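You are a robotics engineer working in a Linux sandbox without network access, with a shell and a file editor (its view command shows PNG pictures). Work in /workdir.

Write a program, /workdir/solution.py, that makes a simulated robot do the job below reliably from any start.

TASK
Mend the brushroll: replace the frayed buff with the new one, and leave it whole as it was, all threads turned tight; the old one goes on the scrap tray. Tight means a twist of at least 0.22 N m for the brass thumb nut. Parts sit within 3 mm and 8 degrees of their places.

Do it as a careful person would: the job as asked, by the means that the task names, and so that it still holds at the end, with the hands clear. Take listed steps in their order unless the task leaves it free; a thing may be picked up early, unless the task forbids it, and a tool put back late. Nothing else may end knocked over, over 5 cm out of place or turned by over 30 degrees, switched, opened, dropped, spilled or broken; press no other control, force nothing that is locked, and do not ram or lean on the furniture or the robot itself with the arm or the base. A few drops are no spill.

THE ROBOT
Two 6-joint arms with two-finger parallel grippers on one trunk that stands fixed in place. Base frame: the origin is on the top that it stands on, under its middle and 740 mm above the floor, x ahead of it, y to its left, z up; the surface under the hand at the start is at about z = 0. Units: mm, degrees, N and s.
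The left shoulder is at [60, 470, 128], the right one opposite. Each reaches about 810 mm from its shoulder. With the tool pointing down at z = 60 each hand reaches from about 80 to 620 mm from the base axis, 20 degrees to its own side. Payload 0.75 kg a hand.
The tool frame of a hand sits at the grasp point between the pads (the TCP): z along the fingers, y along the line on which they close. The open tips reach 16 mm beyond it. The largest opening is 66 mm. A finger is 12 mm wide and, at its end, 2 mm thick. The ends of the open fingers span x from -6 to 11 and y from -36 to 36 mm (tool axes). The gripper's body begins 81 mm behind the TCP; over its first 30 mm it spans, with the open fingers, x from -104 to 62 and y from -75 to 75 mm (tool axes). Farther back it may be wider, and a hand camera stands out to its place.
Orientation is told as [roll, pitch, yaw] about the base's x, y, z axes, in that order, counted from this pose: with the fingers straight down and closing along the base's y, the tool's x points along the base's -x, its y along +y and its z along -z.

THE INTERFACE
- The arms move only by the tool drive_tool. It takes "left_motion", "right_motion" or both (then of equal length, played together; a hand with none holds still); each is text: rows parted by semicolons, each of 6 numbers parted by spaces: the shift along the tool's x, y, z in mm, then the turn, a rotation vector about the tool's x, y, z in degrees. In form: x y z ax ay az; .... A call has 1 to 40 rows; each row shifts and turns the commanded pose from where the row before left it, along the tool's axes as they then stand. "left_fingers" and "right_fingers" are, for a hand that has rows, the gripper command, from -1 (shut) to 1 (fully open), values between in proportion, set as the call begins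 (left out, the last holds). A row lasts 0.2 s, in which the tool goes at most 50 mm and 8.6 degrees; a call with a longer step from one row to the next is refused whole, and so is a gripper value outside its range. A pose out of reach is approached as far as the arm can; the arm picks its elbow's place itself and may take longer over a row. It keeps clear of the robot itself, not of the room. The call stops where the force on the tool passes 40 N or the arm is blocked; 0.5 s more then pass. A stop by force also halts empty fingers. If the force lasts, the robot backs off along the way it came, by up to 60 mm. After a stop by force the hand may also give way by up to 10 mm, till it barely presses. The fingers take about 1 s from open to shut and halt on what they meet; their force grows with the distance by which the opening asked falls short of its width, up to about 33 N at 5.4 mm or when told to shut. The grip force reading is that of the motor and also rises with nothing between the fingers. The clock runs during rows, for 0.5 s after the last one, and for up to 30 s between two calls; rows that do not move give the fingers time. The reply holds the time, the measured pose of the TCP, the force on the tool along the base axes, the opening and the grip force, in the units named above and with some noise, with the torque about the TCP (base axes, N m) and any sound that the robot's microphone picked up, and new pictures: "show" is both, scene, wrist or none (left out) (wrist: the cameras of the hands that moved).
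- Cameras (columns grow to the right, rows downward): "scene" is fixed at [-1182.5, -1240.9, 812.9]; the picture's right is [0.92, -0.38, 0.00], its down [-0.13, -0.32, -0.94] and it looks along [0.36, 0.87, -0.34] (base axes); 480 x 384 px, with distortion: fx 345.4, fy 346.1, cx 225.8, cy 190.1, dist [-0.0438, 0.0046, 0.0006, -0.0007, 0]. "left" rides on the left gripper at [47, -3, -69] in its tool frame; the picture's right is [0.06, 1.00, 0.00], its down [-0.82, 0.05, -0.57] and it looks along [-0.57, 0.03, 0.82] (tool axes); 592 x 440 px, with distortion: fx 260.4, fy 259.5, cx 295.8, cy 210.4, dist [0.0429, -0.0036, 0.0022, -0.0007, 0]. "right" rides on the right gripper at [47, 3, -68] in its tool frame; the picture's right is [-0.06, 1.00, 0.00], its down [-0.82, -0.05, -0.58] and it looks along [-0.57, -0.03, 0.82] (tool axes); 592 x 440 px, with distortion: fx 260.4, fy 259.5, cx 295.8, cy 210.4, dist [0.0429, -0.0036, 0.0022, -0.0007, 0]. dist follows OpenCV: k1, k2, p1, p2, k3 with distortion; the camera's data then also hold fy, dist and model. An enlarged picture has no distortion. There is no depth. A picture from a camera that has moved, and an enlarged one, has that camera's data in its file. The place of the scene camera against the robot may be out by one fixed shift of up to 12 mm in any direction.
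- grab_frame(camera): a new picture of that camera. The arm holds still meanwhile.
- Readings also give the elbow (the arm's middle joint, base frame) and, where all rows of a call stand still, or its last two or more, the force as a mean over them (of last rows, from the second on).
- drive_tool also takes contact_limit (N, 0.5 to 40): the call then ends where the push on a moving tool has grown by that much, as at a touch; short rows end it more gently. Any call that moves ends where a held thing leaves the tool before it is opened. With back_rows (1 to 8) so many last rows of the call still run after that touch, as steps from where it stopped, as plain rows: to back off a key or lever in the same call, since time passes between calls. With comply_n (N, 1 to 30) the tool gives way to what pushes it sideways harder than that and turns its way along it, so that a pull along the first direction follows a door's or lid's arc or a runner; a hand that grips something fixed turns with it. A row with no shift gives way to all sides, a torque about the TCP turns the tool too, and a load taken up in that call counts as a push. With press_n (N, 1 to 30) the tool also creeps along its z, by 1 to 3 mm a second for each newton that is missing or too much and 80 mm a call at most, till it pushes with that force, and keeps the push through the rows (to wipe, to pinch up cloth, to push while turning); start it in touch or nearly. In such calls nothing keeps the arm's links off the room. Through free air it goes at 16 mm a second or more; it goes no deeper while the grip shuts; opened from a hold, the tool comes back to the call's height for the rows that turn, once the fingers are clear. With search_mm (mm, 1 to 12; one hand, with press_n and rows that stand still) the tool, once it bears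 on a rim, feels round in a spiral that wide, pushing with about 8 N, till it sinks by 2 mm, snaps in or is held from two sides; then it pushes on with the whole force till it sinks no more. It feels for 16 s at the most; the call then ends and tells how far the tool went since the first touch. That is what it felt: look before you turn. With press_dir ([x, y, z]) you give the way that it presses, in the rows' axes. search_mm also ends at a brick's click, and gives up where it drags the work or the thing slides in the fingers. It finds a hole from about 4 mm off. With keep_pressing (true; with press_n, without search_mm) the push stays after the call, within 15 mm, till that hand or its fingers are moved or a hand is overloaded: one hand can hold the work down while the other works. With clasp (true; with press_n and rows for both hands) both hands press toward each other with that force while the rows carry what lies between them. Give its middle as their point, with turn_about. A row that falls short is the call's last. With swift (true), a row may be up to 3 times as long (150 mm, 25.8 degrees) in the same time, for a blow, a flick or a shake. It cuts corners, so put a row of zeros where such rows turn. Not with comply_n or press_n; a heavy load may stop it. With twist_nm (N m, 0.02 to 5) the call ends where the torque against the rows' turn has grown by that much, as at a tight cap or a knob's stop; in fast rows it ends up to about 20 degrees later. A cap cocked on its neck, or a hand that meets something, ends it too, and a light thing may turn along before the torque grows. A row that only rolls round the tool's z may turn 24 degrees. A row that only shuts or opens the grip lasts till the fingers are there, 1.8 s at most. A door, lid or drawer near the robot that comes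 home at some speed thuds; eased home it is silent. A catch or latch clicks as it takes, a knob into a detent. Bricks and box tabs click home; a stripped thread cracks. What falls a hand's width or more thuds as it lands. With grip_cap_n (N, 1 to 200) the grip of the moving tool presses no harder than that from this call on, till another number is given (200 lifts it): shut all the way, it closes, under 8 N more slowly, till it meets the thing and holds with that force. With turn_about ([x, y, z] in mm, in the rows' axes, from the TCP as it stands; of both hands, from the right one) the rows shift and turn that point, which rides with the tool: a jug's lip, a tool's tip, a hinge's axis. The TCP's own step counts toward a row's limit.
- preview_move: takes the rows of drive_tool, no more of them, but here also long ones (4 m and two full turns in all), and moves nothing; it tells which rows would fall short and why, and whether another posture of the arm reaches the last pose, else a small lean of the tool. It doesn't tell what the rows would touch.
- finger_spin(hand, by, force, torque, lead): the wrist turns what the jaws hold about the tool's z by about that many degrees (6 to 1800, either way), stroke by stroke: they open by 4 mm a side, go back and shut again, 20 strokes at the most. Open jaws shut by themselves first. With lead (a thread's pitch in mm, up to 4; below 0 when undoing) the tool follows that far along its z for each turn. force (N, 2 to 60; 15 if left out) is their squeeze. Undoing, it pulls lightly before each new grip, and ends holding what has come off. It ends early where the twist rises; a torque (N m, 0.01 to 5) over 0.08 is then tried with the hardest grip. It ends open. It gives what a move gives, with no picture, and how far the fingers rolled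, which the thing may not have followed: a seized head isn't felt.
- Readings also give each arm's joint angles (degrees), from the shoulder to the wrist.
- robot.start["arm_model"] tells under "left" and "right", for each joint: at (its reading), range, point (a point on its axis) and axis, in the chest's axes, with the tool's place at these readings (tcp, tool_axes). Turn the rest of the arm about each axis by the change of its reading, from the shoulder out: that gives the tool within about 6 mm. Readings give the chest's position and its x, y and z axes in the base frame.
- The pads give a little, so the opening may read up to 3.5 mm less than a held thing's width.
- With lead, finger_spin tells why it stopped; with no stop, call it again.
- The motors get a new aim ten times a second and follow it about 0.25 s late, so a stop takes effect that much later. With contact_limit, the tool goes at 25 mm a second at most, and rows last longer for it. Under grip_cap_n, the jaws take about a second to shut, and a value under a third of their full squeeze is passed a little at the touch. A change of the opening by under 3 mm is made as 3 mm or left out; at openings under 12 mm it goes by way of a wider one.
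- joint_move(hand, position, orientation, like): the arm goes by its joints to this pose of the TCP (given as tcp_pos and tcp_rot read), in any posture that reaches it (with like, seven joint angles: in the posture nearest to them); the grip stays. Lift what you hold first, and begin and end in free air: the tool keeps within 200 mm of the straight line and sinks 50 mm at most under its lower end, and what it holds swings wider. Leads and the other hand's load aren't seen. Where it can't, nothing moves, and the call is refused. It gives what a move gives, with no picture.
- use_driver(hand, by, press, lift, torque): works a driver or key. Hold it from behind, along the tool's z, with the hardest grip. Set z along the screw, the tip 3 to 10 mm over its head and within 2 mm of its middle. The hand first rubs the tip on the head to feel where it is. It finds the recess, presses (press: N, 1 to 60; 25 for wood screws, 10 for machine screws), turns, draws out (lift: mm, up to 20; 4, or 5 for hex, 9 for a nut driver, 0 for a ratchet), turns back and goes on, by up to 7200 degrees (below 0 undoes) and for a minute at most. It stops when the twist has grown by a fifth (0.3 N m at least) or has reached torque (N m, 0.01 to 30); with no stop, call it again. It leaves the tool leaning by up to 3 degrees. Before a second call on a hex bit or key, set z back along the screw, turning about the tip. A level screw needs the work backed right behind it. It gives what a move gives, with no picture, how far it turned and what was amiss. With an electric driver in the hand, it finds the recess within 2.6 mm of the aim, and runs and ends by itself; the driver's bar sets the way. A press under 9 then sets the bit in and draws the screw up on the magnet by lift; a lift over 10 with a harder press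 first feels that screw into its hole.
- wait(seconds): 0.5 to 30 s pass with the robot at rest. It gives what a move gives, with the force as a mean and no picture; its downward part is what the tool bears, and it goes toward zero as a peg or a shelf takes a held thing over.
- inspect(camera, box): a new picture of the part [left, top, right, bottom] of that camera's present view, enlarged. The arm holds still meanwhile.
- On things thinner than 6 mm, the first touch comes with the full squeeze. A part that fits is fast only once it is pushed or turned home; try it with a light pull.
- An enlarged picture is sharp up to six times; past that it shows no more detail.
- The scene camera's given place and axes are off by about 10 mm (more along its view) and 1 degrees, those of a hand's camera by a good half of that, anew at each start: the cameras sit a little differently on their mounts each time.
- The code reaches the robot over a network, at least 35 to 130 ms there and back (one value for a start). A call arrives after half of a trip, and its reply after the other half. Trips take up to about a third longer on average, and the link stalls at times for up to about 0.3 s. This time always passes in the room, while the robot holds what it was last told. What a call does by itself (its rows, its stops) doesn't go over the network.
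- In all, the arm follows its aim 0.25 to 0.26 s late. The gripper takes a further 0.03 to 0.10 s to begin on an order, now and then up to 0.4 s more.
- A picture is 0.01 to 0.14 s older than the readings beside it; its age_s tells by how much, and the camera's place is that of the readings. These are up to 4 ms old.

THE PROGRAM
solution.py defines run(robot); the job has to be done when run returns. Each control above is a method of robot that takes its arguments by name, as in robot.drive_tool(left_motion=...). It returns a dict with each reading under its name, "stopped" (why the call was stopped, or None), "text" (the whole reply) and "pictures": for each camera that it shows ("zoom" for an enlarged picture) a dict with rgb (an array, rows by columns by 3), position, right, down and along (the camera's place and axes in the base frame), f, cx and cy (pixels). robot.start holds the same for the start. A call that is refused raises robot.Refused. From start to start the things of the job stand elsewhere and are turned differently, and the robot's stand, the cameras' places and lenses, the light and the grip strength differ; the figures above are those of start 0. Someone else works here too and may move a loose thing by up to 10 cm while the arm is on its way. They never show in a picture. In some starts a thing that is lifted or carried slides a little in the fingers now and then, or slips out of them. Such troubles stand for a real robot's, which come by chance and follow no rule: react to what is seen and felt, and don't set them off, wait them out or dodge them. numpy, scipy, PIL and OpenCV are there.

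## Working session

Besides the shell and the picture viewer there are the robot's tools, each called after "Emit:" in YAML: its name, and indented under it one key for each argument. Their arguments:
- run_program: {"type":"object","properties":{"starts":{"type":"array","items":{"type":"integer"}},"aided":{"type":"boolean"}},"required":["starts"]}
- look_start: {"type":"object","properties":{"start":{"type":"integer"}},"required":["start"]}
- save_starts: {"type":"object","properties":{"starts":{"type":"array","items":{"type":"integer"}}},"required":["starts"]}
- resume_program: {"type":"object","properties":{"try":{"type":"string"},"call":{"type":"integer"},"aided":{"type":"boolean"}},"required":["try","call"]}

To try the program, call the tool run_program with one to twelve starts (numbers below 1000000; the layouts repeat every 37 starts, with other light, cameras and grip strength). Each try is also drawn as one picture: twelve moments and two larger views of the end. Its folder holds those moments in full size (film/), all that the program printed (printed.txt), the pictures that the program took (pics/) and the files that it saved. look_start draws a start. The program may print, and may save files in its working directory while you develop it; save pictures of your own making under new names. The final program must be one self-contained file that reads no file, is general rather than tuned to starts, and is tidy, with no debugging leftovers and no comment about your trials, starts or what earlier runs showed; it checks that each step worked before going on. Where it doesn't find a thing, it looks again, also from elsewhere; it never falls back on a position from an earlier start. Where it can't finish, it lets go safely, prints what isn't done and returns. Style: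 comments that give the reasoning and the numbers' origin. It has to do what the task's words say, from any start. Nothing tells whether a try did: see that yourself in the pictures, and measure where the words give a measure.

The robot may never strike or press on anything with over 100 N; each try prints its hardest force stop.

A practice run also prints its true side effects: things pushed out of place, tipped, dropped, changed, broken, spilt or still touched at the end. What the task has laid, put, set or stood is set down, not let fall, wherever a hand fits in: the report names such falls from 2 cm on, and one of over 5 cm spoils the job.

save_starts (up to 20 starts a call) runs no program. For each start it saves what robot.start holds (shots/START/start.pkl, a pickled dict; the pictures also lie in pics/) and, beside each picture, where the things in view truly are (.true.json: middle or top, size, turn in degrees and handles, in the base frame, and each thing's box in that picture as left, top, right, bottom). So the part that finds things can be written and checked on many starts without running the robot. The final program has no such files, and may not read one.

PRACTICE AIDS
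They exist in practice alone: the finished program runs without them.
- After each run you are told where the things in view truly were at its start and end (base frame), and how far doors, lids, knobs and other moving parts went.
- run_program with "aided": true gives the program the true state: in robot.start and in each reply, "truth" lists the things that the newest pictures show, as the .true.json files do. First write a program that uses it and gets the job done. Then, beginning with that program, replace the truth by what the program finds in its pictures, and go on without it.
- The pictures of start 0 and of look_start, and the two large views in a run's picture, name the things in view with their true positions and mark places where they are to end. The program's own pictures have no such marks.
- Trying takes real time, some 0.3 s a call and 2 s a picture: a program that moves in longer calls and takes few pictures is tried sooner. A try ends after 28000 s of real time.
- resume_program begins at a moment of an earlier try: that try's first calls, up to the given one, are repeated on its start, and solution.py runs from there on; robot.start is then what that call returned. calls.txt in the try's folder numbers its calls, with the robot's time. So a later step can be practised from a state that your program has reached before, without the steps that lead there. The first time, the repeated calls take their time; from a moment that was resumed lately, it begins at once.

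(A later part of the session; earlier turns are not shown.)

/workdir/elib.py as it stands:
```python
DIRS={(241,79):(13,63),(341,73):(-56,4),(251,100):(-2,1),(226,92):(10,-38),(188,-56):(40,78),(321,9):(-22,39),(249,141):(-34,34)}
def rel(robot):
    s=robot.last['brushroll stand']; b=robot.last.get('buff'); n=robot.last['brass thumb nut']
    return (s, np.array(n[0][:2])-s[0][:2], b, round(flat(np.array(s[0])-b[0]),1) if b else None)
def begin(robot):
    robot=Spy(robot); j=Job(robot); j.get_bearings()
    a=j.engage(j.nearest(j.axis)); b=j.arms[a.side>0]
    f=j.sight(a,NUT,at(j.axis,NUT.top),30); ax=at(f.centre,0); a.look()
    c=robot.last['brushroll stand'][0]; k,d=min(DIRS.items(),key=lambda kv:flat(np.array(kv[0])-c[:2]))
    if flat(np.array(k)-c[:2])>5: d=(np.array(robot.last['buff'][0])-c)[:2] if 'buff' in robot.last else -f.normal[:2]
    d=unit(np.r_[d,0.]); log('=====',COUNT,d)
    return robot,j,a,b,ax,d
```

```bash
cd /workdir && for s in 0 2 23 24 27 35; do echo == $s; ./lg 038_start$s "glide\|TEXT\|sight\|TRUE tan\|TRUE clamp\|TRUE brass\|TRUE fray\|TRUE scrap\|settled\|calib" | sed 's/\.0\b//g; s/,//g; s/ TRUE brushroll stand/S/; s/ TRUE buff/B/' | awk '/^S|^B/{if($1=="S")s=$0; else b=$0; next}{print substr($0,1,100) "   || " s " " b}'; done
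```

```text
== 0
stand [236. 80. 0.] tray [ 300. -158. 0.]   || S [241 79 65] -69 0 B [254 142 11] -38 1
at foot [236. 84. 0.] [250. 146. 0.] 63.56099432828282 04:59:11   || S [241 79 65] -69 0 B [254 142 11] -38 1
 SEE stand v020 thumb nut [237.2 82.5 133.7] n [-0.01 0.01 1. ] share 0.88 score 0.81 y1 side 32.5   || S [241 79 65] -69 0 B [254 142 11] -38 1
pressing c52 t=130 l [237.6 83.1 130.3] [-0 -0.4 -0.1] F [-1.9 2.5 16.6] Tz -0.03 w 32.4 21.8    || S [241 79 65] -69 0 B [254 142 11] -38 1
waited c53 t=151 l [237.8 82.7 130.2] [-0.2 -0.5 -0.1] F [-1.8 -0.3 14.7] Tz 0.01 w 32.4 21.1    || S [241 79 65] -69 0 B [256 150 11] -27 5
waited c54 t=172 l [232.2 72.1 137.7] [-2.5 -1.2 -1.1] F [-0.5 -5.8 16.9] Tz 0.05 w 32.8 22    || S [238 75 73] -68 7 B [255 161 8] -16 0
waited c55 t=192 l [232 71.8 138.8] [-2.6 -1.2 -1.1] F [-0.5 -5.7 19.3] Tz 0.06 w 32.8 22.5    || S [238 76 74] -67 8 B [256 164 9] -17 1
at foot [236. 88. 0.] [250. 168. 0.] 81.21576201698781 05:06:15   || S [238 75 74] -67 8 B [256 164 9] -17 1
pinched c78 t=235 l [252.7 172.4 23.2] [0.6 -30.1 -100.4] F [1.5 1.6 1.2] Tz 0.03 w 45.4 17    || S [238 76 74] -67 8 B [256 164 9] -18 1
pulled c81 t=259 l [261 213.8 31.7] [-0.2 -30 -99.8] F [2.7 -2.3 -1.8] Tz 0.05 w 45 17.6    || S [239 99 65] -66 0 B [265 206 17] -14 12
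at foot [234. 102. 0.] [258. 208. 0.] 108.6830253535482 05:07:41   || S [239 99 65] -66 0 B [263 207 9] -10 0
stand [236. 102. 0.] tray [ 300. -158. 0.]   || S [239 99 65] -66 0 B [263 207 9] -10 0
DONE   || S [239 99 65] -66 0 B [263 207 9] -10 0
== 2
stand [340. 72. 0.] tray [ 322. -180. 0.]   || S [341 73 66] -39 1 B [285 77 11] -62 6
at foot [342. 72. 0.] [286. 76. 0.] 56.142675390472796 04:58:48   || S [341 73 66] -39 1 B [285 77 11] -62 6
 SEE stand v020 thumb nut [344.2 72.8 137.4] n [ 0.02 -0.03 1. ] share 0.87 score 0.83 y1 side 25   || S [341 73 66] -39 1 B [285 77 11] -62 6
pressing c51 t=126 l [343.5 71.9 138.1] [0 0.1 0] F [-3.8 3.2 12.4] Tz 0.08 w 32.5 21.5    || S [342 73 66] -39 1 B [285 77 11] -62 6
waited c52 t=147 l [342.9 72.6 136.9] [0 0.4 0] F [-3.9 4.8 8.1] Tz 0.1 w 32.3 21.1    || S [342 73 65] -39 0 B [283 77 10] -65 1
waited c53 t=168 l [343.1 72.4 136.9] [0 0.4 0] F [-4 5.8 9.2] Tz 0.07 w 32.3 21.6    || S [342 73 65] -39 0 B [281 77 10] -67 1
waited c54 t=188 l [343.3 72.3 136.8] [-0.1 0.4 0.1] F [-2.7 4.4 9] Tz 0.06 w 32.3 21.3    || S [342 73 65] -39 0 B [280 76 10] -68 1
waited c55 t=209 l [343.5 72 136.7] [-0.1 0.3 0.1] F [-4 4.9 7.7] Tz 0.05 w 32.3 21.3    || S [342 73 65] -39 0 B [278 76 10] -69 1
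waited c56 t=229 l [343.6 71.9 136.6] [-0.2 0.3 0.1] F [-2.4 3.1 8.8] Tz 0.08 w 32.3 21.6    || S [342 73 65] -39 0 B [276 76 10] -71 1
at foot [344. 72. 0.] [276. 76. 0.] 68.11754546370561 05:09:22   || S [342 73 65] -39 0 B [276 76 10] -71 1
pinched c83 t=277 l [258.2 78.6 18.8] [-0.3 29.9 176.7] F [-1.4 0.7 1.4] Tz -0.03 w 49.3 10.4    || S [490 83 85] -49 76 B [270 78 14] -66 9
pulled c86 t=300 l [216.5 77.7 27.8] [-0.6 29.9 176.4] F [0.7 -2.7 -1.6] Tz -0.11 w 44.4 18    || S [375 31 65] -5 0 B [228 76 23] -66 9
at foot [376. 30. 0.] None False 05:10:47   || S [375 31 65] -5 0 B [225 79 9] -70 0
stand [372. 30. 0.] tray [ 322. -180. 0.]   || S [375 31 65] -5 0 B [225 79 9] -70 0
 SEE aslant v045 new buff [306.4 40.1 43.7] n [ 0.95 -0.03 0.3 ] share 0.21 score 0.00 y0 side 0   || S [375 31 65] -5 0 B [225 79 9] -70 0
outlines [228. 80. 18.] blobs [220. 82. 33.8] [338. 498. 33.8] [462. 270. 33.8] [314. 542. 33.8] [ 3   || S [375 31 65] -5 0 B [225 79 9] -70 0
DONE   || S [375 31 65] -5 0 B [225 79 9] -70 0
== 23
stand [246. 72. 0.] tray [ 244. -178. 0.]   || S [244 73 67] -74 1 B [238 149 11] -84 5
at foot [246. 74. 0.] [240. 150. 0.] 76.23647421018367 04:58:55   || S [244 73 67] -74 1 B [238 149 11] -84 5
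pinched c52 t=129 l [238.7 157.4 18.6] [-0 -29.6 -85.8] F [-0.8 1.4 3.1] Tz -0.05 w 43.9 16.1    || S [253 56 74] -75 8 B [238 150 11] -79 6
pulled c55 t=152 l [240.9 198.9 31.9] [-0.2 -29.7 -85.6] F [1.1 -3 -1.9] Tz 0.13 w 43.4 17.6    || S [250 66 65] -75 0 B [240 190 24] -79 23
at foot [252. 64. 0.] None False 05:00:14   || S [250 66 65] -75 0 B [242 195 9] -81 0
stand [252. 62. 0.] tray [ 246. -178. 0.]   || S [250 66 65] -75 0 B [242 195 9] -81 0
 SEE aslant v041 new buff [223.7 125 42.9] n [ 0.49 -0.84 0.24] share 0.16 score 0.00 y0 side 0   || S [250 66 65] -75 0 B [242 195 9] -81 0
outlines [244. 194. 18.] blobs [384. 546. 33.8] [234. 192. 33.8] [422. 256. 33.8] [424. 188. 33.8] [   || S [250 66 65] -75 0 B [242 195 9] -81 0
DONE   || S [250 66 65] -75 0 B [242 195 9] -81 0
== 24
stand [270. 146. 0.] tray [ 362. -240. 0.]   || S [268 149 65] -114 0 B [267 219 11] -91 3
at foot [272. 146. 0.] [270. 218. 0.] 72.02777242147643 04:59:22   || S [268 149 65] -114 0 B [267 219 11] -91 3
pinched c52 t=131 l [271.7 228.1 22] [0.5 -30.3 -88.2] F [-2.6 2.9 5] Tz 0.01 w 53.3 20.1 stopped in   || S [268 136 69] -114 3 STOPPED c52 t=131 l [271.7 228.1 22] [0.5 -30.3 -88.2] F [-2.6 2.9 5] Tz 0.01 w 53.3 20.1 stopped in row 1 (left hand): the force on the tool pass
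pulled c55 t=154 l [268.9 268.9 27.7] [-0.3 -30.3 -88.3] F [1.8 -2.1 -1.1] Tz 0.1 w 0 25.1    || S [275 109 74] -112 9 B [267 196 11] -81 4
at foot [278. 116. 0.] [270. 196. 0.] 80.39900496896712 05:00:39   || S [275 109 74] -112 9 B [267 196 11] -81 4
pinched c77 t=196 l [270.6 202.9 22.7] [0.4 -29.9 -84.1] F [1.2 0.8 -0.4] Tz 0.07 w 45 16.1    || S [275 109 74] -112 9 B [266 196 11] -79 4
pulled c80 t=218 l [259.6 235.9 25.3] [-0.9 -30.2 -85.1] F [0.2 -6.6 -3.2] Tz -0.01 w 44.7 18.2    || S [267 132 74] -108 8 B [254 229 13] -81 9
at foot [270. 140. 0.] [256. 228. 0.] 89.10667763978185 05:02:20   || S [268 132 73] -108 8 B [254 229 11] -79 4
pinched c101 t=259 l [258 233.8 22.2] [0.2 -30 -80.7] F [0.5 2.5 4] Tz -0.01 w 45 18.1    || S [268 132 73] -108 8 B [253 229 11] -79 4
pulled c104 t=281 l [249.8 269.7 25.7] [-0.5 -30.5 -81] F [2.4 -2.5 -1.4] Tz 0.04 w 44.2 18.2    || S [259 154 65] -104 0 B [245 264 14] -79 9
at foot [264. 152. 0.] [250. 260. 0.] 108.90362712049586 05:03:47   || S [259 154 65] -104 0 B [246 263 9] -80 0
stand [262. 150. 0.] tray [ 360. -240. 0.]   || S [259 154 65] -104 0 B [246 263 9] -80 0
DONE   || S [259 154 65] -104 0 B [246 263 9] -80 0
== 27
stand [310. 54. 0.] tray [ 274. -144. 0.]   || S [316 57 65] -35 0 B [357 116 11] -57 1
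at foot [314. 56. 0.] [356. 116. 0.] 73.23933369440222 04:59:11   || S [316 57 65] -35 0 B [357 116 11] -57 1
pinched c52 t=132 l [360.6 124.8 21.4] [-0.2 -30.1 -124.6] F [-1.2 4.3 2.3] Tz -0.01 w 47.5 8.3    || S [306 49 74] -35 8 B [358 121 9] -43 1
at foot [310. 56. 0.] [358. 122. 0.] 81.60882305241266 05:00:17   || S [305 50 74] -34 8 B [360 123 10] -52 2
at foot [310. 56. 0.] [356. 126. 0.] 83.7615663654877 05:00:57   || S [305 50 74] -33 8 B [356 127 9] -42 1
pinched c86 t=215 l [359.3 131.8 21] [-0.1 -30.1 -122.9] F [0.8 0.5 3.1] Tz 0.04 w 45.4 16.5    || S [305 50 74] -33 8 B [356 127 9] -41 1
pulled c89 t=240 l [380.4 171.1 24.7] [-1.1 -30.6 -122.2] F [3.9 -0.3 -1.6] Tz 0.04 w 44.9 1.5    || S [308 62 65] -29 0 B [377 167 12] -39 7
at foot [306. 60. 0.] None False 05:02:43   || S [308 62 65] -29 0 B [373 172 9] -39 0
stand [304. 60. 0.] tray [ 272. -144. 0.]   || S [308 62 65] -29 0 B [373 172 9] -39 0
 SEE aslant v047 new buff [331.5 119.3 23.8] n [0.35 0.89 0.31] share 0.20 score 0.00 y0 side 0   || S [308 62 65] -29 0 B [373 172 9] -39 0
outlines [372. 170. 18.] blobs [366. 160. 33.8] [440. 516. 33.8] [ 438. -206. 33.8] [ 438. -156. 33.   || S [308 62 65] -29 0 B [373 172 9] -39 0
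DONE   || S [308 62 65] -29 0 B [373 172 9] -39 0
== 35
stand [186. -48. 0.] tray [ 386. -384. 0.]   || S [188 -56 74] -82 8 B [228 22 10] -30 3
at foot [186. -48. 0.] [224. 22. 0.] 79.64923100695951 04:59:11   || S [188 -56 74] -82 8 B [228 22 10] -30 3
pinched c53 t=131 l [225.7 25.8 22.7] [0.2 -30.3 -118.8] F [0.4 0.6 2.9] Tz -0.04 w 46.2 16.7    || S [188 -56 74] -82 8 B [228 22 10] -30 3
pulled c56 t=156 l [250.9 69.4 22.5] [-0.3 -28.8 -118.7] F [2.3 -2.4 1] Tz -0.04 w 43.9 19    || S [190 -36 65] -77 0 B [253 66 10] -30 2
at foot [184. -38. 0.] [244. 54. 0.] 109.83624174196785 05:00:56   || S [190 -36 65] -77 0 B [253 67 9] -29 0
stand [184. -36. 0.] tray [ 386. -384. 0.]   || S [190 -36 65] -77 0 B [253 67 9] -29 0
DONE   || S [190 -36 65] -77 0 B [253 67 9] -29 0
```

```bash
cd /workdir && ls -d runs/03[4-7]*; for d in runs/036_*; do echo == $d; ./lg ${d#runs/} "glide\|TEXT\|sight\|TRUE tan\|TRUE clamp\|TRUE brass\|TRUE fray\|TRUE scrap\|settled\|calib" | sed 's/\.0\b//g; s/,//g; s/ TRUE brushroll stand/S/; s/ TRUE buff/B/' | awk '/^S |^B /{if($1=="S")s=$0; else b=$0; next}{print substr($0,1,24) "   || " s " " b}' | awk 'NR%2==0' | tail -12; done
```

```text
runs/034_start8
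runs/035_start8
runs/036_start12
runs/036_start14
runs/036_start29
runs/037_start12
runs/037_start14
runs/037_start29
== runs/036_start12
[[-175. 175.]   || S [220 49 65] -108 0 B [152 276 27] 176 90
 [ 2. 178.]   || S [220 49 65] -108 0 B [152 276 27] 176 90
 [-105. 126.]   || S [220 49 65] -108 0 B [152 276 27] 176 90
 [ 0.87 0.5 0. ]   || S [220 49 65] -108 0 B [152 276 27] 176 90
 [-0.48 0.84 -0.25]   || S [220 49 65] -108 0 B [152 276 27] 176 90
 [ 0.01 -0.02 1. ]] [[ 6   || S [220 49 65] -108 0 B [152 276 27] 176 90
 [124.3 358.5 405.6]   || S [220 49 65] -108 0 B [152 276 27] 176 90
 [269.5 107.1 481.2]   || S [220 49 65] -108 0 B [152 276 27] 176 90
[30 67]   || S [220 49 65] -108 0 B [152 276 27] 176 90
== runs/036_start14
[[-175. 175.]   || S [199 -19 65] -115 0 B [330 357 43] 93 88
 [ 2. 178.]   || S [199 -19 65] -115 0 B [330 357 43] 93 88
 [-105. 126.]   || S [199 -19 65] -115 0 B [330 357 43] 93 88
 [ 0.82 0.58 0. ]   || S [199 -19 65] -115 0 B [330 357 43] 93 88
 [-0.53 0.74 -0.41]   || S [199 -19 65] -115 0 B [330 357 43] 93 88
 [ 0.02 -0.02 1. ]] [[ 5   || S [199 -19 65] -115 0 B [330 357 43] 93 88
 [191.1 285.2 333.5]   || S [199 -19 65] -115 0 B [330 357 43] 93 88
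 [349.3 62.6 457.7]   || S [199 -19 65] -115 0 B [330 357 43] 93 88
[30 67]   || S [199 -19 65] -115 0 B [330 357 43] 93 88
== runs/036_start29
[[-175. 175.]   || S [270 -20 65] -157 0 B [343 752 27] -11 90
 [ 2. 178.]   || S [270 -20 65] -157 0 B [343 752 27] -11 90
 [-105. 126.]   || S [270 -20 65] -157 0 B [343 752 27] -11 90
 [ 0.88 0.47 0. ]   || S [270 -20 65] -157 0 B [343 752 27] -11 90
 [-0.44 0.83 -0.34]   || S [270 -20 65] -157 0 B [343 752 27] -11 90
 [ 0.01 -0.02 1. ]] [[ 5   || S [270 -20 65] -157 0 B [343 752 27] -11 90
 [155.2 290.1 356.3]   || S [270 -20 65] -157 0 B [343 752 27] -11 90
 [287.4 40.6 457.6]   || S [270 -20 65] -157 0 B [343 752 27] -11 90
[30 67]   || S [270 -20 65] -157 0 B [343 752 27] -11 90
```

```bash
cd /workdir && tail -n 50 e18.py e19.py e20.py | cut -c1-200
```

```text
==> e18.py <==
def run(robot):
    robot,j,a,b,ax,d=begin(robot)
    yaw=j.best_yaw(a,at(ax,100),bearing(d)+np.array([90,270])); R=down(yaw); P=at(ax,152)
    def rep(tag): a.look(); log('REL',tag,a.reply['clock'],*rel(robot),v1(a.force),v1(a.pose()[0]),time.strftime('%T'))
    a.travel(at(ax,165),R); a.open(20); a.glide(P,R,5); 
    log('#####',COUNT)
    for f in (3,15,30,30,30,3,3):
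        a.play([a.aim]*10,press_n=f); a.aim=a.q+a.lags.mean(0); rep('press %d'%f)

==> e19.py <==
def run(robot):
    robot,j,a,b,ax,d=begin(robot)
    n=int(os.getcwd().split('start')[-1]); log('== n',n)
    yaw=j.best_yaw(a,at(ax,100),bearing(d)+np.array([90,270])); R=down(yaw)
    def rep(tag): a.look(); log('REL',tag,round(a.reply['clock']-t0),*rel(robot),v1(a.force),v1(a.pose()[0]-P),time.strftime('%T'))
    if n<37:
        P=at(ax,100); a.travel(at(ax,160),R); a.glide(P,R,15); a.shut(25); t0=a.reply['clock']
        piv=ax-72*d; T=rot(np.cross(d,UP)*10); a.go(piv+T@(P-piv),T@R,2.0); rep('tipped')
        for k in range(8):
            a.read(robot.wait(seconds=25)); rep('air')
        a.go(P,R,2); rep('down')
    else:
        P=at(ax,68); a.travel(at(ax,160),R); a.glide(P,R,15); a.shut(25); t0=a.reply['clock']
        off=np.zeros(3); lean=np.zeros(3)
        def steer(p,rows):
            nonlocal off,lean
            js=a.line(p+off-5*UP,rot(lean)@R,1e3,a.aim)[-1]
            a.play([a.aim+(js-a.aim)*s for s in np.arange(1,rows+1)/rows])
            q,M=a.pose(); off=off+at(np.clip(0.6*(p-q),-8,8),0); off*=min(1,26/np.linalg.norm(off)); lean=np.clip(lean+0.6*rotvec(R@M.T),-6,6)
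        while a.reply['clock']-t0<200 and a.pose()[0][2]<P[2]+4:
            for s in np.arange(-15,20.1,2.5): steer(P-d*s,5)
            rep('fwd')
            off=-off; lean=-lean; steer(P+d*15,6); off=-off*.7; lean=-lean*.7
        a.go(P,R,5)
    a.open(); a.glide(at(a.pose()[0],170),R,20); rep('open')
    f=j.sight(a,NUT,at(a.pose()[0],NUT.top+4),35); ax=at(f.centre,0); P=at(ax,100)
    w=unit(at(b.shoulder,0)-ax); b.travel(at(ax+230*w,70),down(bearing(-w),35)); R=down(j.best_yaw(a,P,bearing(w)+np.array([90,270])))
    a.travel(at(ax,160),R); a.glide(P,R,15); a.shut(25)
    piv=ax-72*w; T=rot(np.cross(w,UP)*33); a.go(piv+T@(P-piv),T@R,6.0); b.zoom(at(ax,40),100); rep('under'); a.go(P,R,6); a.open()

==> e20.py <==
def run(robot):
    robot,j,a,b,ax,d=begin(robot)
    def rep(tag): a.look(); log('REL',tag,round(a.reply['clock']-t0),*rel(robot),v1(a.force),a.width)
    v=a.zoom(at(ax,140),40); f=find_face(v,NUT,at(ax,143),reach=25,depth=12,tilt=10); lf('== nut',v,NUT,f)
    ax=j.axis=at(f.centre-124*f.normal,0)
    views=[]; top=at(ax,min(250,a.ceiling(ax)-5))
    for t in (-120,0,120):
        a.travel(top,down(a.facing(ax)+t)); views.append(a.look())
    T=Table(views); r=T.distance_to(ax); m=T.white&(r>70)&(r<100)
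    m=cv2.morphologyEx(m.astype(np.uint8),cv2.MORPH_OPEN,disc(1))>0
    z=(T.points[m]-ax)[:,:2]; ang=np.degrees(np.arctan2(z[:,1],z[:,0])); A=np.arange(0,360,3); votes=(abs(wrap(ang[:,None]-A))<18).sum(0)
    out=heading(A[votes.argmax()]); log('== white',m.sum(),votes.max(),out,d)
    out=d
    a=j.engage(j.nearest(at(ax+170*out,20)))
    a.travel(at(ax+50*out,min(165,a.ceiling(ax+50*out)-3)),down(j.best_yaw(a,at(ax+60*out,165),bearing(out)+np.array([90,180,270]))))
    v=a.zoom(at(ax+72*out,20),55); f=find_face(v,NEW,at(ax+72*out,20),reach=28,depth=2); lf('== buff',v,NEW,f)
    out=unit(at(f.centre-ax,0)); dist=flat(f.centre-ax); log('== d',dist,rel(robot)[-1])
    yaw=min((bearing(out),bearing(-out)),key=lambda y:abs(wrap(y-a.facing(ax))))
    R=rot(30*np.cross(UP,out))@down(yaw); P=at(ax+max(dist,78)*out,7)-R@[2.5,0,16]
    a.travel(P+15*out+40*UP,R); a.glide(P,R,8); st(a,'== down'); log('#####',COUNT); a.shut(20); t0=a.reply['clock']; rep('shut')
    for k in range(1,9):
        a.go(P+out*8*k,R,1.0); rep('pull')
        if flat(a.pose()[0]-P)>45: break
    a.open(); a.go(a.pose()[0]+30*UP+10*out,R); rep('open')
```

```bash
cd /workdir && for d in runs/01[5-9]_* runs/02[0-9]_*; do n=$(grep -c REL $d/log.txt 2>/dev/null); [ "$n" -gt 0 ] 2>/dev/null && echo "$d $n $(grep REL $d/log.txt | awk '{print $2}' | uniq | tr '\n' ' ' | cut -c1-60)"; done | column -c 200 | head -50
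```

```text
bash: column: command not found
```

```bash
cd /workdir && for d in runs/02[0-9]_*; do n=$(grep -c REL $d/log.txt 2>/dev/null); [ "$n" -gt 0 ] 2>/dev/null && echo -n "${d#runs/}:$(grep REL $d/log.txt | awk '{print $2}' | uniq | head -3| tr '\n' ',') "; done; echo; grep -h "def rel" -A4 elib.py
```

```text
027_start30:([221.0,,([230.0,,([231.0,, 028_start11:30,60,90, 028_start22:30,60,90, 028_start26:30,60,90, 029_start22:twist,drag,circle, 029_start26:twist,drag,circle, 029_start32:twist,drag,circle, 
def rel(robot):
    s=robot.last['brushroll stand']; b=robot.last.get('buff'); n=robot.last['brass thumb nut']
    return (s, np.array(n[0][:2])-s[0][:2], b, round(flat(np.array(s[0])-b[0]),1) if b else None)
def begin(robot):
    robot=Spy(robot); j=Job(robot); j.get_bearings()
```

```bash
cd /workdir && for d in runs/027_start30 runs/028_start{11,22,26}; do echo $d; grep REL $d/log.txt | sed 's/\.0\b//g; s/,//g' | cut -c1-130; done; for d in runs/01[0-9]_* runs/02[0-6]_*; do echo -n "${d#runs/} "; done
```

```text
runs/027_start30
REL ([221 108 67] -63 1) ([233 64 11] -91 7) 45.6
REL ([230 110 69] -58 3) ([241 63 10] -86 3) 48.3
REL ([231 106 78] -56 6) ([242 58 8] -84 0) 49.2
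REL ([232 107 77] -55 8) ([242 53 8] -85 0) 54.9
REL ([232 106 77] -54 8) ([241 49 8] -86 0) 57.7
REL ([232 106 76] -54 8) ([241 44 8] -88 0) 62.6
REL ([232 106 76] -53 9) ([240 39 9] -90 0) 67.5
REL ([232 106 75] -53 9) ([239 34 9] -91 0) 72.3
REL ([232 106 75] -53 9) ([239 30 9] -92 0) 76.3
REL ([232 106 74] -53 9) ([239 26 9] -91 0) 80.3
REL ([232 106 74] -53 8) ([239 22 9] -91 0) 84.3
REL ([232 106 74] -53 8) ([239 18 9] -90 0) 88.3
REL ([231 106 74] -53 8) ([239 15 9] -90 0) 91.4
REL ([231 106 74] -54 8) ([239 12 9] -89 0) 94.3
REL ([231 106 73] -54 8) ([239 9 9] -88 0) 97.3
REL ([245 60 73] -56 7) ([247 -35 7] -91 1) 95
runs/028_start11
REL 30 ([250 141 67] -102 2) ([215 175 10] -96 3) 48.8 [1.3 -1.5 4.5]
REL 60 ([251 140 67] -102 2) ([217 175 10] -95 4) 48.8 [2.1 -2 4.3]
REL 90 ([251 141 67] -102 2) ([217 175 11] -95 4) 48.1 [0.7 -1.3 0.7]
REL 120 ([251 140 67] -102 1) ([217 175 11] -94 4) 48.8 [0.5 -2.5 3.7]
REL 150 ([250 140 67] -102 2) ([220 174 10] -93 4) 45.3 [1.1 -2.8 3.7]
REL 180 ([248 140 68] -100 3) ([225 172 10] -94 3) 39.4 [-0.7 -2.2 4.8]
REL 210 ([250 137 78] -102 9) ([227 175 9] -95 0) 44.4 [2.4 -5.3 9.1]
REL 240 ([250 138 78] -104 13) ([225 181 9] -98 0) 49.7 [1.6 -3.4 7.5]
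REL 270 ([250 141 77] -104 11) ([222 186 8] -98 0) 53 [-0.4 -0.6 6.9]
REL 300 ([250 142 77] -105 11) ([220 190 8] -98 0) 56.6 [-0.8 -0.4 5]
REL 330 ([250 142 76] -105 10) ([217 193 9] -98 0) 60.7 [0.5 0.3 4.5]
REL 360 ([250 142 76] -105 10) ([215 196 9] -97 1) 64.4 [0.3 1 4.6]
REL 390 ([250 142 76] -105 10) ([213 199 9] -97 1) 68 [0.7 0.9 3.7]
REL 420 ([250 142 75] -105 9) ([211 202 9] -97 1) 71.6 [1 -0.3 2.4]
REL 450 ([250 142 75] -105 9) ([209 204 9] -97 1) 74.3 [0 0.6 3.1]
REL ([251 142 75] -105 9) ([209 204 9] -97 1) 74.9
REL 0 ([251 142 75] -105 9) ([209 204 9] -97 1) 74.9 [0.6 0.4 -2.2]
REL 30 ([251 142 75] -105 9) ([209 204 9] -97 1) 74.9 [-0.3 0.5 -3.1]
runs/028_start22
REL 30 ([251 100 67] -92 2) None None [0.3 -1.9 1.1]
REL 60 ([250 99 67] -92 2) None None [-0.6 -0.8 2.6]
REL 90 ([251 99 67] -91 2) None None [0 -1.5 6.1]
REL 120 ([251 99 67] -90 2) None None [-0.4 -0.2 2.1]
REL 150 ([251 99 67] -90 2) None None [0.6 -0.7 0.5]
REL 180 ([250 99 67] -89 2) None None [0.5 -1.4 0.1]
REL 210 ([250 100 67] -89 2) None None [-0.7 -1.3 0.1]
REL 240 ([248 99 67] -87 2) None None [-1.6 0 3.8]
REL 270 ([246 99 67] -86 2) None None [-1.5 -0.7 7.3]
REL 300 ([244 98 67] -85 2) None None [-2.7 -0.7 3.3]
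REL 330 ([242 98 67] -84 2) None None [-3.5 -0.7 6.8]
REL 360 ([241 97 67] -83 2) None None [-5.5 0.3 4.5]
REL 390 ([240 97 67] -82 2) None None [-4.3 -1.6 5.6]
REL 420 ([240 98 68] -81 2) None None [-4.4 -0.7 5.5]
REL 450 ([239 97 68] -82 3) None None [-3.8 -2.9 5.2]
REL ([233 96 68] -80 2) None None
REL 0 ([233 96 68] -80 2) None None [0.8 -0.7 -1.4]
REL 30 ([233 96 68] -80 2) None None [0 -0.8 -1.9]
runs/028_start26
REL 30 ([322 11 67] -100 1) ([299 48 11] -73 4) 43.6 [0.2 -0.5 0.1]
REL 60 ([322 11 67] -100 1) ([299 48 11] -73 4) 43.6 [-0.3 1 0.6]
REL 90 ([321 12 67] -100 1) ([299 48 11] -73 4) 42.2 [0.6 1.1 0]
REL 120 ([321 12 67] -100 2) ([299 48 11] -73 4) 42.2 [-1.7 1.3 0.9]
REL 150 ([321 11 67] -101 2) ([299 48 11] -73 4) 43 [-0.3 2.5 0.6]
REL 180 ([321 12 67] -101 2) ([299 48 11] -73 4) 42.2 [-0.3 1.6 -0.1]
REL 210 ([321 11 67] -101 2) ([299 48 11] -73 4) 43 [0.3 1.7 0.7]
REL 240 ([321 11 68] -101 3) ([299 48 11] -73 4) 43 [0.2 -0.9 1.3]
REL 270 ([321 11 68] -101 3) ([299 48 11] -73 4) 43 [-0.7 0.1 0.6]
REL 300 ([320 11 69] -100 4) ([299 48 11] -73 4) 42.5 [0.3 -1.3 0.2]
REL 330 ([321 10 82] -101 5) ([299 48 11] -73 4) 43.9 [-1.8 1.9 9.9]
REL 360 ([322 9 83] -102 1) ([299 48 11] -73 4) 45.3 [0 0.6 7.9]
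REL 390 ([322 8 83] -103 1) ([299 48 11] -73 4) 46.1 [-0.3 1.4 7.7]
REL 420 ([322 8 83] -103 1) ([299 48 11] -73 4) 46.1 [-1.3 1.2 4.7]
REL 450 ([322 8 83] -103 1) ([299 48 11] -73 4) 46.1 [0.9 1.3 5.3]
REL ([322 8 83] -103 1) ([299 48 11] -73 4) 46.1
REL 0 ([322 8 83] -103 1) ([299 48 11] -73 4) 46.1 [-4.5 7.1 -2.6]
REL 30 ([322 8 83] -103 1) ([299 48 11] -73 4) 46.1 [-5 6.6 -3.2]
010_start1 011_start11 011_start14 011_start22 011_start26 011_start29 011_start30 011_start31 011_start32 011_start35 012_start0 012_start22 012_start30 013_start41 013_start44 013_start47 013_start48 013_start49 013_start50 013_start51 013_start58 013_start62 013_start66 013_start67 013_start72 014_start4 014_start8 015_start4 016_start4 017_start4 018_start4 019_start4 020_start4 021_start4 022_start4 023_start2 024_start1 024_start3 024_start5 024_start6 025_start0 025_start2 025_start22 026_start0 026_start22 026_start30 
```

```bash
cd /workdir && for d in runs/012_start0 runs/023_start2 runs/025_start0 runs/026_start0 runs/027_start30 runs/028_start11; do echo "=== $d"; awk '/^def run\(robot\)/{n=NR} {a[NR]=$0} END{for(i=n;i<=NR;i++)print a[i]}' $d/solution.py | cut -c1-220 | head -24; done
```

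```text
=== runs/012_start0
def run(robot):
    arms,views=survey(robot)
    S=np.array(truth(robot.start,'brushroll stand')[0]['centre'])
    a,o=arms if S[1]>0 else arms[::-1]
    B=truth(robot.start,'buff'); B=np.array(B[0]['centre']) if B else S+[0,30,0]
    y0=bearing(S-a.shoulder); R=down(y0)
    yo=bearing(S-o.shoulder); o.go(at(S,130)-heading(yo)*220,down(yo,30))
    a.go(at(S,185),R,rest=1); v=a.look(); N=yellow(v,at(S,135)); log('nut',N)
    settle(a,at(N,134),R,1.2)
    nm=('brushroll stand','buff')
    def both(k):
        tr(a,nm); tr(o,nm); keep(o.zoom(o.look(),at(S,40),110),'o%d'%k)
    fingers(a,0); st(a,'grip'); both(0)
    for k in range(1,5):
        slide(a,[0,0,14],4); both(k)
    a.read(robot.wait(seconds=5)); both(5)
    slide(a,[0,0,-56],4); fingers(a,66); slide(a,[0,0,50]); both(6)
=== runs/023_start2
=== runs/025_start0
def run(robot):
    robot=Spy(robot); j=Job(robot); j.get_bearings()
    a=j.engage(j.nearest(j.axis))
    c=robot.last['brushroll stand'][0]; d=unit(np.r_[min(DIRS.items(),key=lambda kv:flat(np.array(kv[0])-c[:2]))[1],0])
    f=j.sight(a,NUT,at(j.axis,NUT.top),30); ax=at(f.centre,0); a.look()
    log('=====',COUNT)
    yaw=j.best_yaw(a,at(ax,100),bearing(d)+np.array([90,270])); R=down(yaw)
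    a.travel(at(ax,160),R); a.glide(at(ax,66),R,15); a.shut(20); st(a,'held')
    log('#####',COUNT)
    for k in range(1,11):
        a.go(at(ax,66)-d*k*6,R,1.0); st(a,'drag')
    a.look(); a.open(); a.glide(at(a.pose()[0],170),R,20); a.look()
    j.hover(a,at(ax,140)); a.look()

run=guarded(run)
=== runs/026_start0
def run(robot):
    robot=Spy(robot); j=Job(robot); j.get_bearings()
    a=j.engage(j.nearest(j.axis)); b=j.arms[a.side>0]
    c=robot.last['brushroll stand'][0]; d=unit(np.r_[min(DIRS.items(),key=lambda kv:flat(np.array(kv[0])-c[:2]))[1],0])
    f=j.sight(a,NUT,at(j.axis,NUT.top),30); ax=at(f.centre,0); a.look()
    log('=====',COUNT)
    w=unit(at(b.shoulder,0)-ax); b.travel(at(ax+230*w,70),down(bearing(-w),35)); 
    yaw=j.best_yaw(a,at(ax,100),bearing(d)+np.array([90,270])); R=down(yaw)
    a.travel(at(ax,160),R); a.glide(at(ax,100),R,15); a.shut(25); st(a,'held')
    log('#####',COUNT)
    piv=ax-72*d
    for th in (5,10,15,20,25,30,20,15,10,5,0):
        T=rot(np.cross(d,UP)*th); a.go(piv+T@(at(ax,100)-piv),T@R,2.0); st(a,'tip %d'%th); b.zoom(at(ax,40),130)
        if th in (15,30,0): a.look()
    a.open(); a.glide(at(a.pose()[0],170),R,20); a.look()

run=guarded(run)
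=== runs/027_start30
def run(robot):
    robot=Spy(robot); j=Job(robot); j.get_bearings()
    a=j.engage(j.nearest(j.axis)); b=j.arms[a.side>0]
    c=robot.last['brushroll stand'][0]; d=unit(np.r_[min(DIRS.items(),key=lambda kv:flat(np.array(kv[0])-c[:2]))[1],0])
    f=j.sight(a,NUT,at(j.axis,NUT.top),30); ax=at(f.centre,0); a.look()
    log('=====',COUNT)
    yaw=j.best_yaw(a,at(ax,100),bearing(d)+np.array([90,270])); R=down(yaw)
    a.travel(at(ax,160),R); a.glide(at(ax,66),R,15); a.shut(20); st(a,'held')
    log('#####',COUNT)
    a.go(at(ax,66)-d*12,R,1.0)
    for k in range(1,16):
        a.go(at(ax,66)-d*(12+k*4),R,0.025); st(a,'drag'); a.look(); log('REL',*rel(robot))
    a.open(); a.glide(at(a.pose()[0],170),R,20); a.look(); log('REL',*rel(robot))

run=guarded(run)
=== runs/028_start11
def run(robot):
    robot=Spy(robot); j=Job(robot); j.get_bearings()
    a=j.engage(j.nearest(j.axis)); b=j.arms[a.side>0]
    f=j.sight(a,NUT,at(j.axis,NUT.top),30); ax=at(f.centre,0); a.look()
    log('=====',COUNT)
    yaw=j.best_yaw(a,at(ax,100)); R=down(yaw)
    a.travel(at(ax,160),R); a.glide(at(ax,100),R,15); a.shut(20); st(a,'held')
    log('#####',COUNT)
    for k in range(1,16):
        a.read(robot.wait(seconds=30)); a.look(); log('REL',k*30,*rel(robot),v1(a.force))
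    a.open(); a.glide(at(a.pose()[0],170),R,20); a.look(); log('REL',*rel(robot))
    for k in range(2):
        a.read(robot.wait(seconds=30)); a.look(); log('REL',k*30,*rel(robot),v1(a.force))

run=guarded(run)awk: fatal: cannot open file `runs/023_start2/solution.py' for reading: No such file or directory
```

```bash
cd /workdir && sed 's/\.0\b//g; s/,//g; s/  */ /g' runs/012_start0/log.txt | grep -v "^ *\[" | cut -c1-140 | tail -32; grep "^drag" runs/027_start30/log.txt | cut -c1-100
```

```text
 truth brushroll stand [241 79 65] -69 0 [0 130]
 truth buff [254 142 11] -38 1 [1 20]
slide t=61.3 left [230.79 94.05 134.51] [ 0.47 1.65 -65.24] F [ 1.2 3.6 -10.9] T [-0.06 0.04 0.01] w 27.4 32.6 lag [ 0.5 -0.61 -0.95 0.98 0.
 truth brushroll stand [241 79 65] -69 0 [0 130]
 truth buff [254 142 11] -38 1 [1 20]
 truth brushroll stand [241 79 65] -69 0 [0 130]
 truth buff [254 142 11] -38 1 [1 20]
slide t=63.8 left [226.59 101.02 141.4 ] [ 0.27 4.45 -65.29] F [-1.6 2. 1.2] T [ 0.02 -0.01 -0.01] w 0 25.7 lag [0. 0. 0. 0. 0. 0.] stopped 
 truth brushroll stand [241 79 65] -69 0 [0 130]
 truth buff [254 143 11] -38 1 [1 20]
 truth brushroll stand [241 79 65] -69 0 [0 130]
 truth buff [254 143 11] -38 1 [1 20]
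slide t=65.7 left [226.59 101.52 148.77] [ 0.26 4.95 -65.26] F [-1.3 0.5 -2.1] T [-0.02 0.02 0. ] w 0 25.9 lag [ 0.04 -0.49 -0.62 -0.02 0.61
 truth brushroll stand [241 79 65] -69 0 [0 130]
 truth buff [254 143 11] -38 1 [1 20]
 truth brushroll stand [241 79 65] -69 0 [0 130]
 truth buff [254 143 11] -38 1 [1 20]
slide t=67.6 left [226.63 100.92 160.5 ] [ 0.36 5.15 -65.32] F [-0.8 0.1 -2.5] T [-0.03 0.01 -0.01] w 0 26.2 lag [-0.04 -0.75 -0.7 0.08 0.74
 truth brushroll stand [241 79 65] -69 0 [0 130]
 truth buff [254 143 11] -38 1 [1 20]
 truth brushroll stand [241 79 65] -69 0 [0 130]
 truth buff [254 143 11] -38 1 [1 20]
 truth brushroll stand [241 79 65] -69 0 [0 130]
 truth buff [254 143 11] -38 1 [1 20]
 truth brushroll stand [241 79 65] -69 0 [0 130]
 truth buff [254 143 11] -38 1 [1 20]
slide t=77.9 left [227.67 98.95 149.93] [ 0.3 0.75 -65.33] F [0.1 0.2 3.9] T [ 0.05 -0.04 0.04] w 0 26.4 lag [0. 0. 0. 0. 0. 0.] stopped in 
slide t=81.1 left [229.27 99.96 192.2 ] [ 0.17 2.04 -65. ] F [-0.4 -0.8 -2. ] T [-0.03 -0.05 0.04] w 65.9 0 lag [ 0.33 -0.93 -0.23 -0.14 -0.
 truth brushroll stand [241 79 65] -69 0 [0 130]
 truth buff [254 143 10] -39 1 [1 20]
 truth brushroll stand [241 79 65] -69 0 [0 130]
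 truth buff [254 143 10] -39 1 [1 20]
drag c53 t=144 l [216.5 108.4 63.5] [1.1 -0.1 14.8] F [-2.4 5.5 3.7] Tz 0.04 w 53.2 18.5 lag [-0.2 -
drag c59 t=180 l [225.0 109.8 64.6] [0.5 -0.7 15.4] F [1.2 4.5 5.2] Tz 0.15 w 52.9 17.1 lag [0.7 -1.
drag c65 t=215 l [225.1 105.0 74.1] [-1.1 -0.6 15.5] F [-0.9 3.8 9.7] Tz -0.02 w 52.6 19.2 lag [0.5 
drag c71 t=251 l [225.1 105.0 73.1] [-1.0 -0.6 15.5] F [-0.4 3.7 8.5] Tz 0.05 w 52.6 19.4 lag [0.4 -
drag c77 t=286 l [224.9 104.9 72.6] [-1.0 -0.6 15.6] F [-0.7 4.2 7.8] Tz 0.04 w 52.6 20.1 lag [0.3 -
drag c83 t=322 l [225.2 104.8 72.0] [-0.9 -0.6 15.6] F [0.2 2.8 5.8] Tz 0.05 w 52.8 19.9 lag [0.2 -3
drag c89 t=357 l [225.0 104.5 71.4] [-0.9 -0.6 15.6] F [-1.1 3.7 5.5] Tz 0.03 w 52.8 20.7 lag [0.1 -
drag c95 t=392 l [225.0 104.4 70.8] [-0.9 -0.6 15.7] F [0.0 2.5 3.5] Tz 0.11 w 52.8 19.5 lag [-0.0 -
drag c101 t=428 l [224.8 104.3 70.5] [-0.9 -0.6 15.6] F [0.1 1.7 2.0] Tz 0.09 w 52.9 20.3 lag [-0.2 
drag c107 t=463 l [224.8 104.5 70.4] [-0.9 -0.6 15.5] F [1.1 0.7 3.6] Tz 0.0 w 52.8 19.5 lag [-0.3 -
drag c113 t=499 l [224.7 104.5 70.1] [-0.8 -0.6 15.5] F [-0.1 0.5 1.1] Tz 0.03 w 52.8 19.8 lag [-0.4
drag c119 t=534 l [224.5 104.5 69.9] [-0.8 -0.6 15.5] F [0.6 1.2 2.1] Tz 0.01 w 52.8 20.4 lag [-0.5 
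drag c125 t=570 l [224.3 104.6 69.7] [-0.7 -0.7 15.4] F [0.0 0.2 0.6] Tz 0.03 w 52.8 20.0 lag [-0.7 
drag c131 t=605 l [224.0 104.7 69.4] [-0.6 -0.7 15.4] F [1.2 0.3 1.3] Tz 0.06 w 52.6 19.5 lag [-0.9 
drag c137 t=640 l [223.6 104.6 69.3] [-0.6 -0.6 15.3] F [1.3 -1.3 2.4] Tz -0.04 w 52.6 19.1 lag [-1.
```

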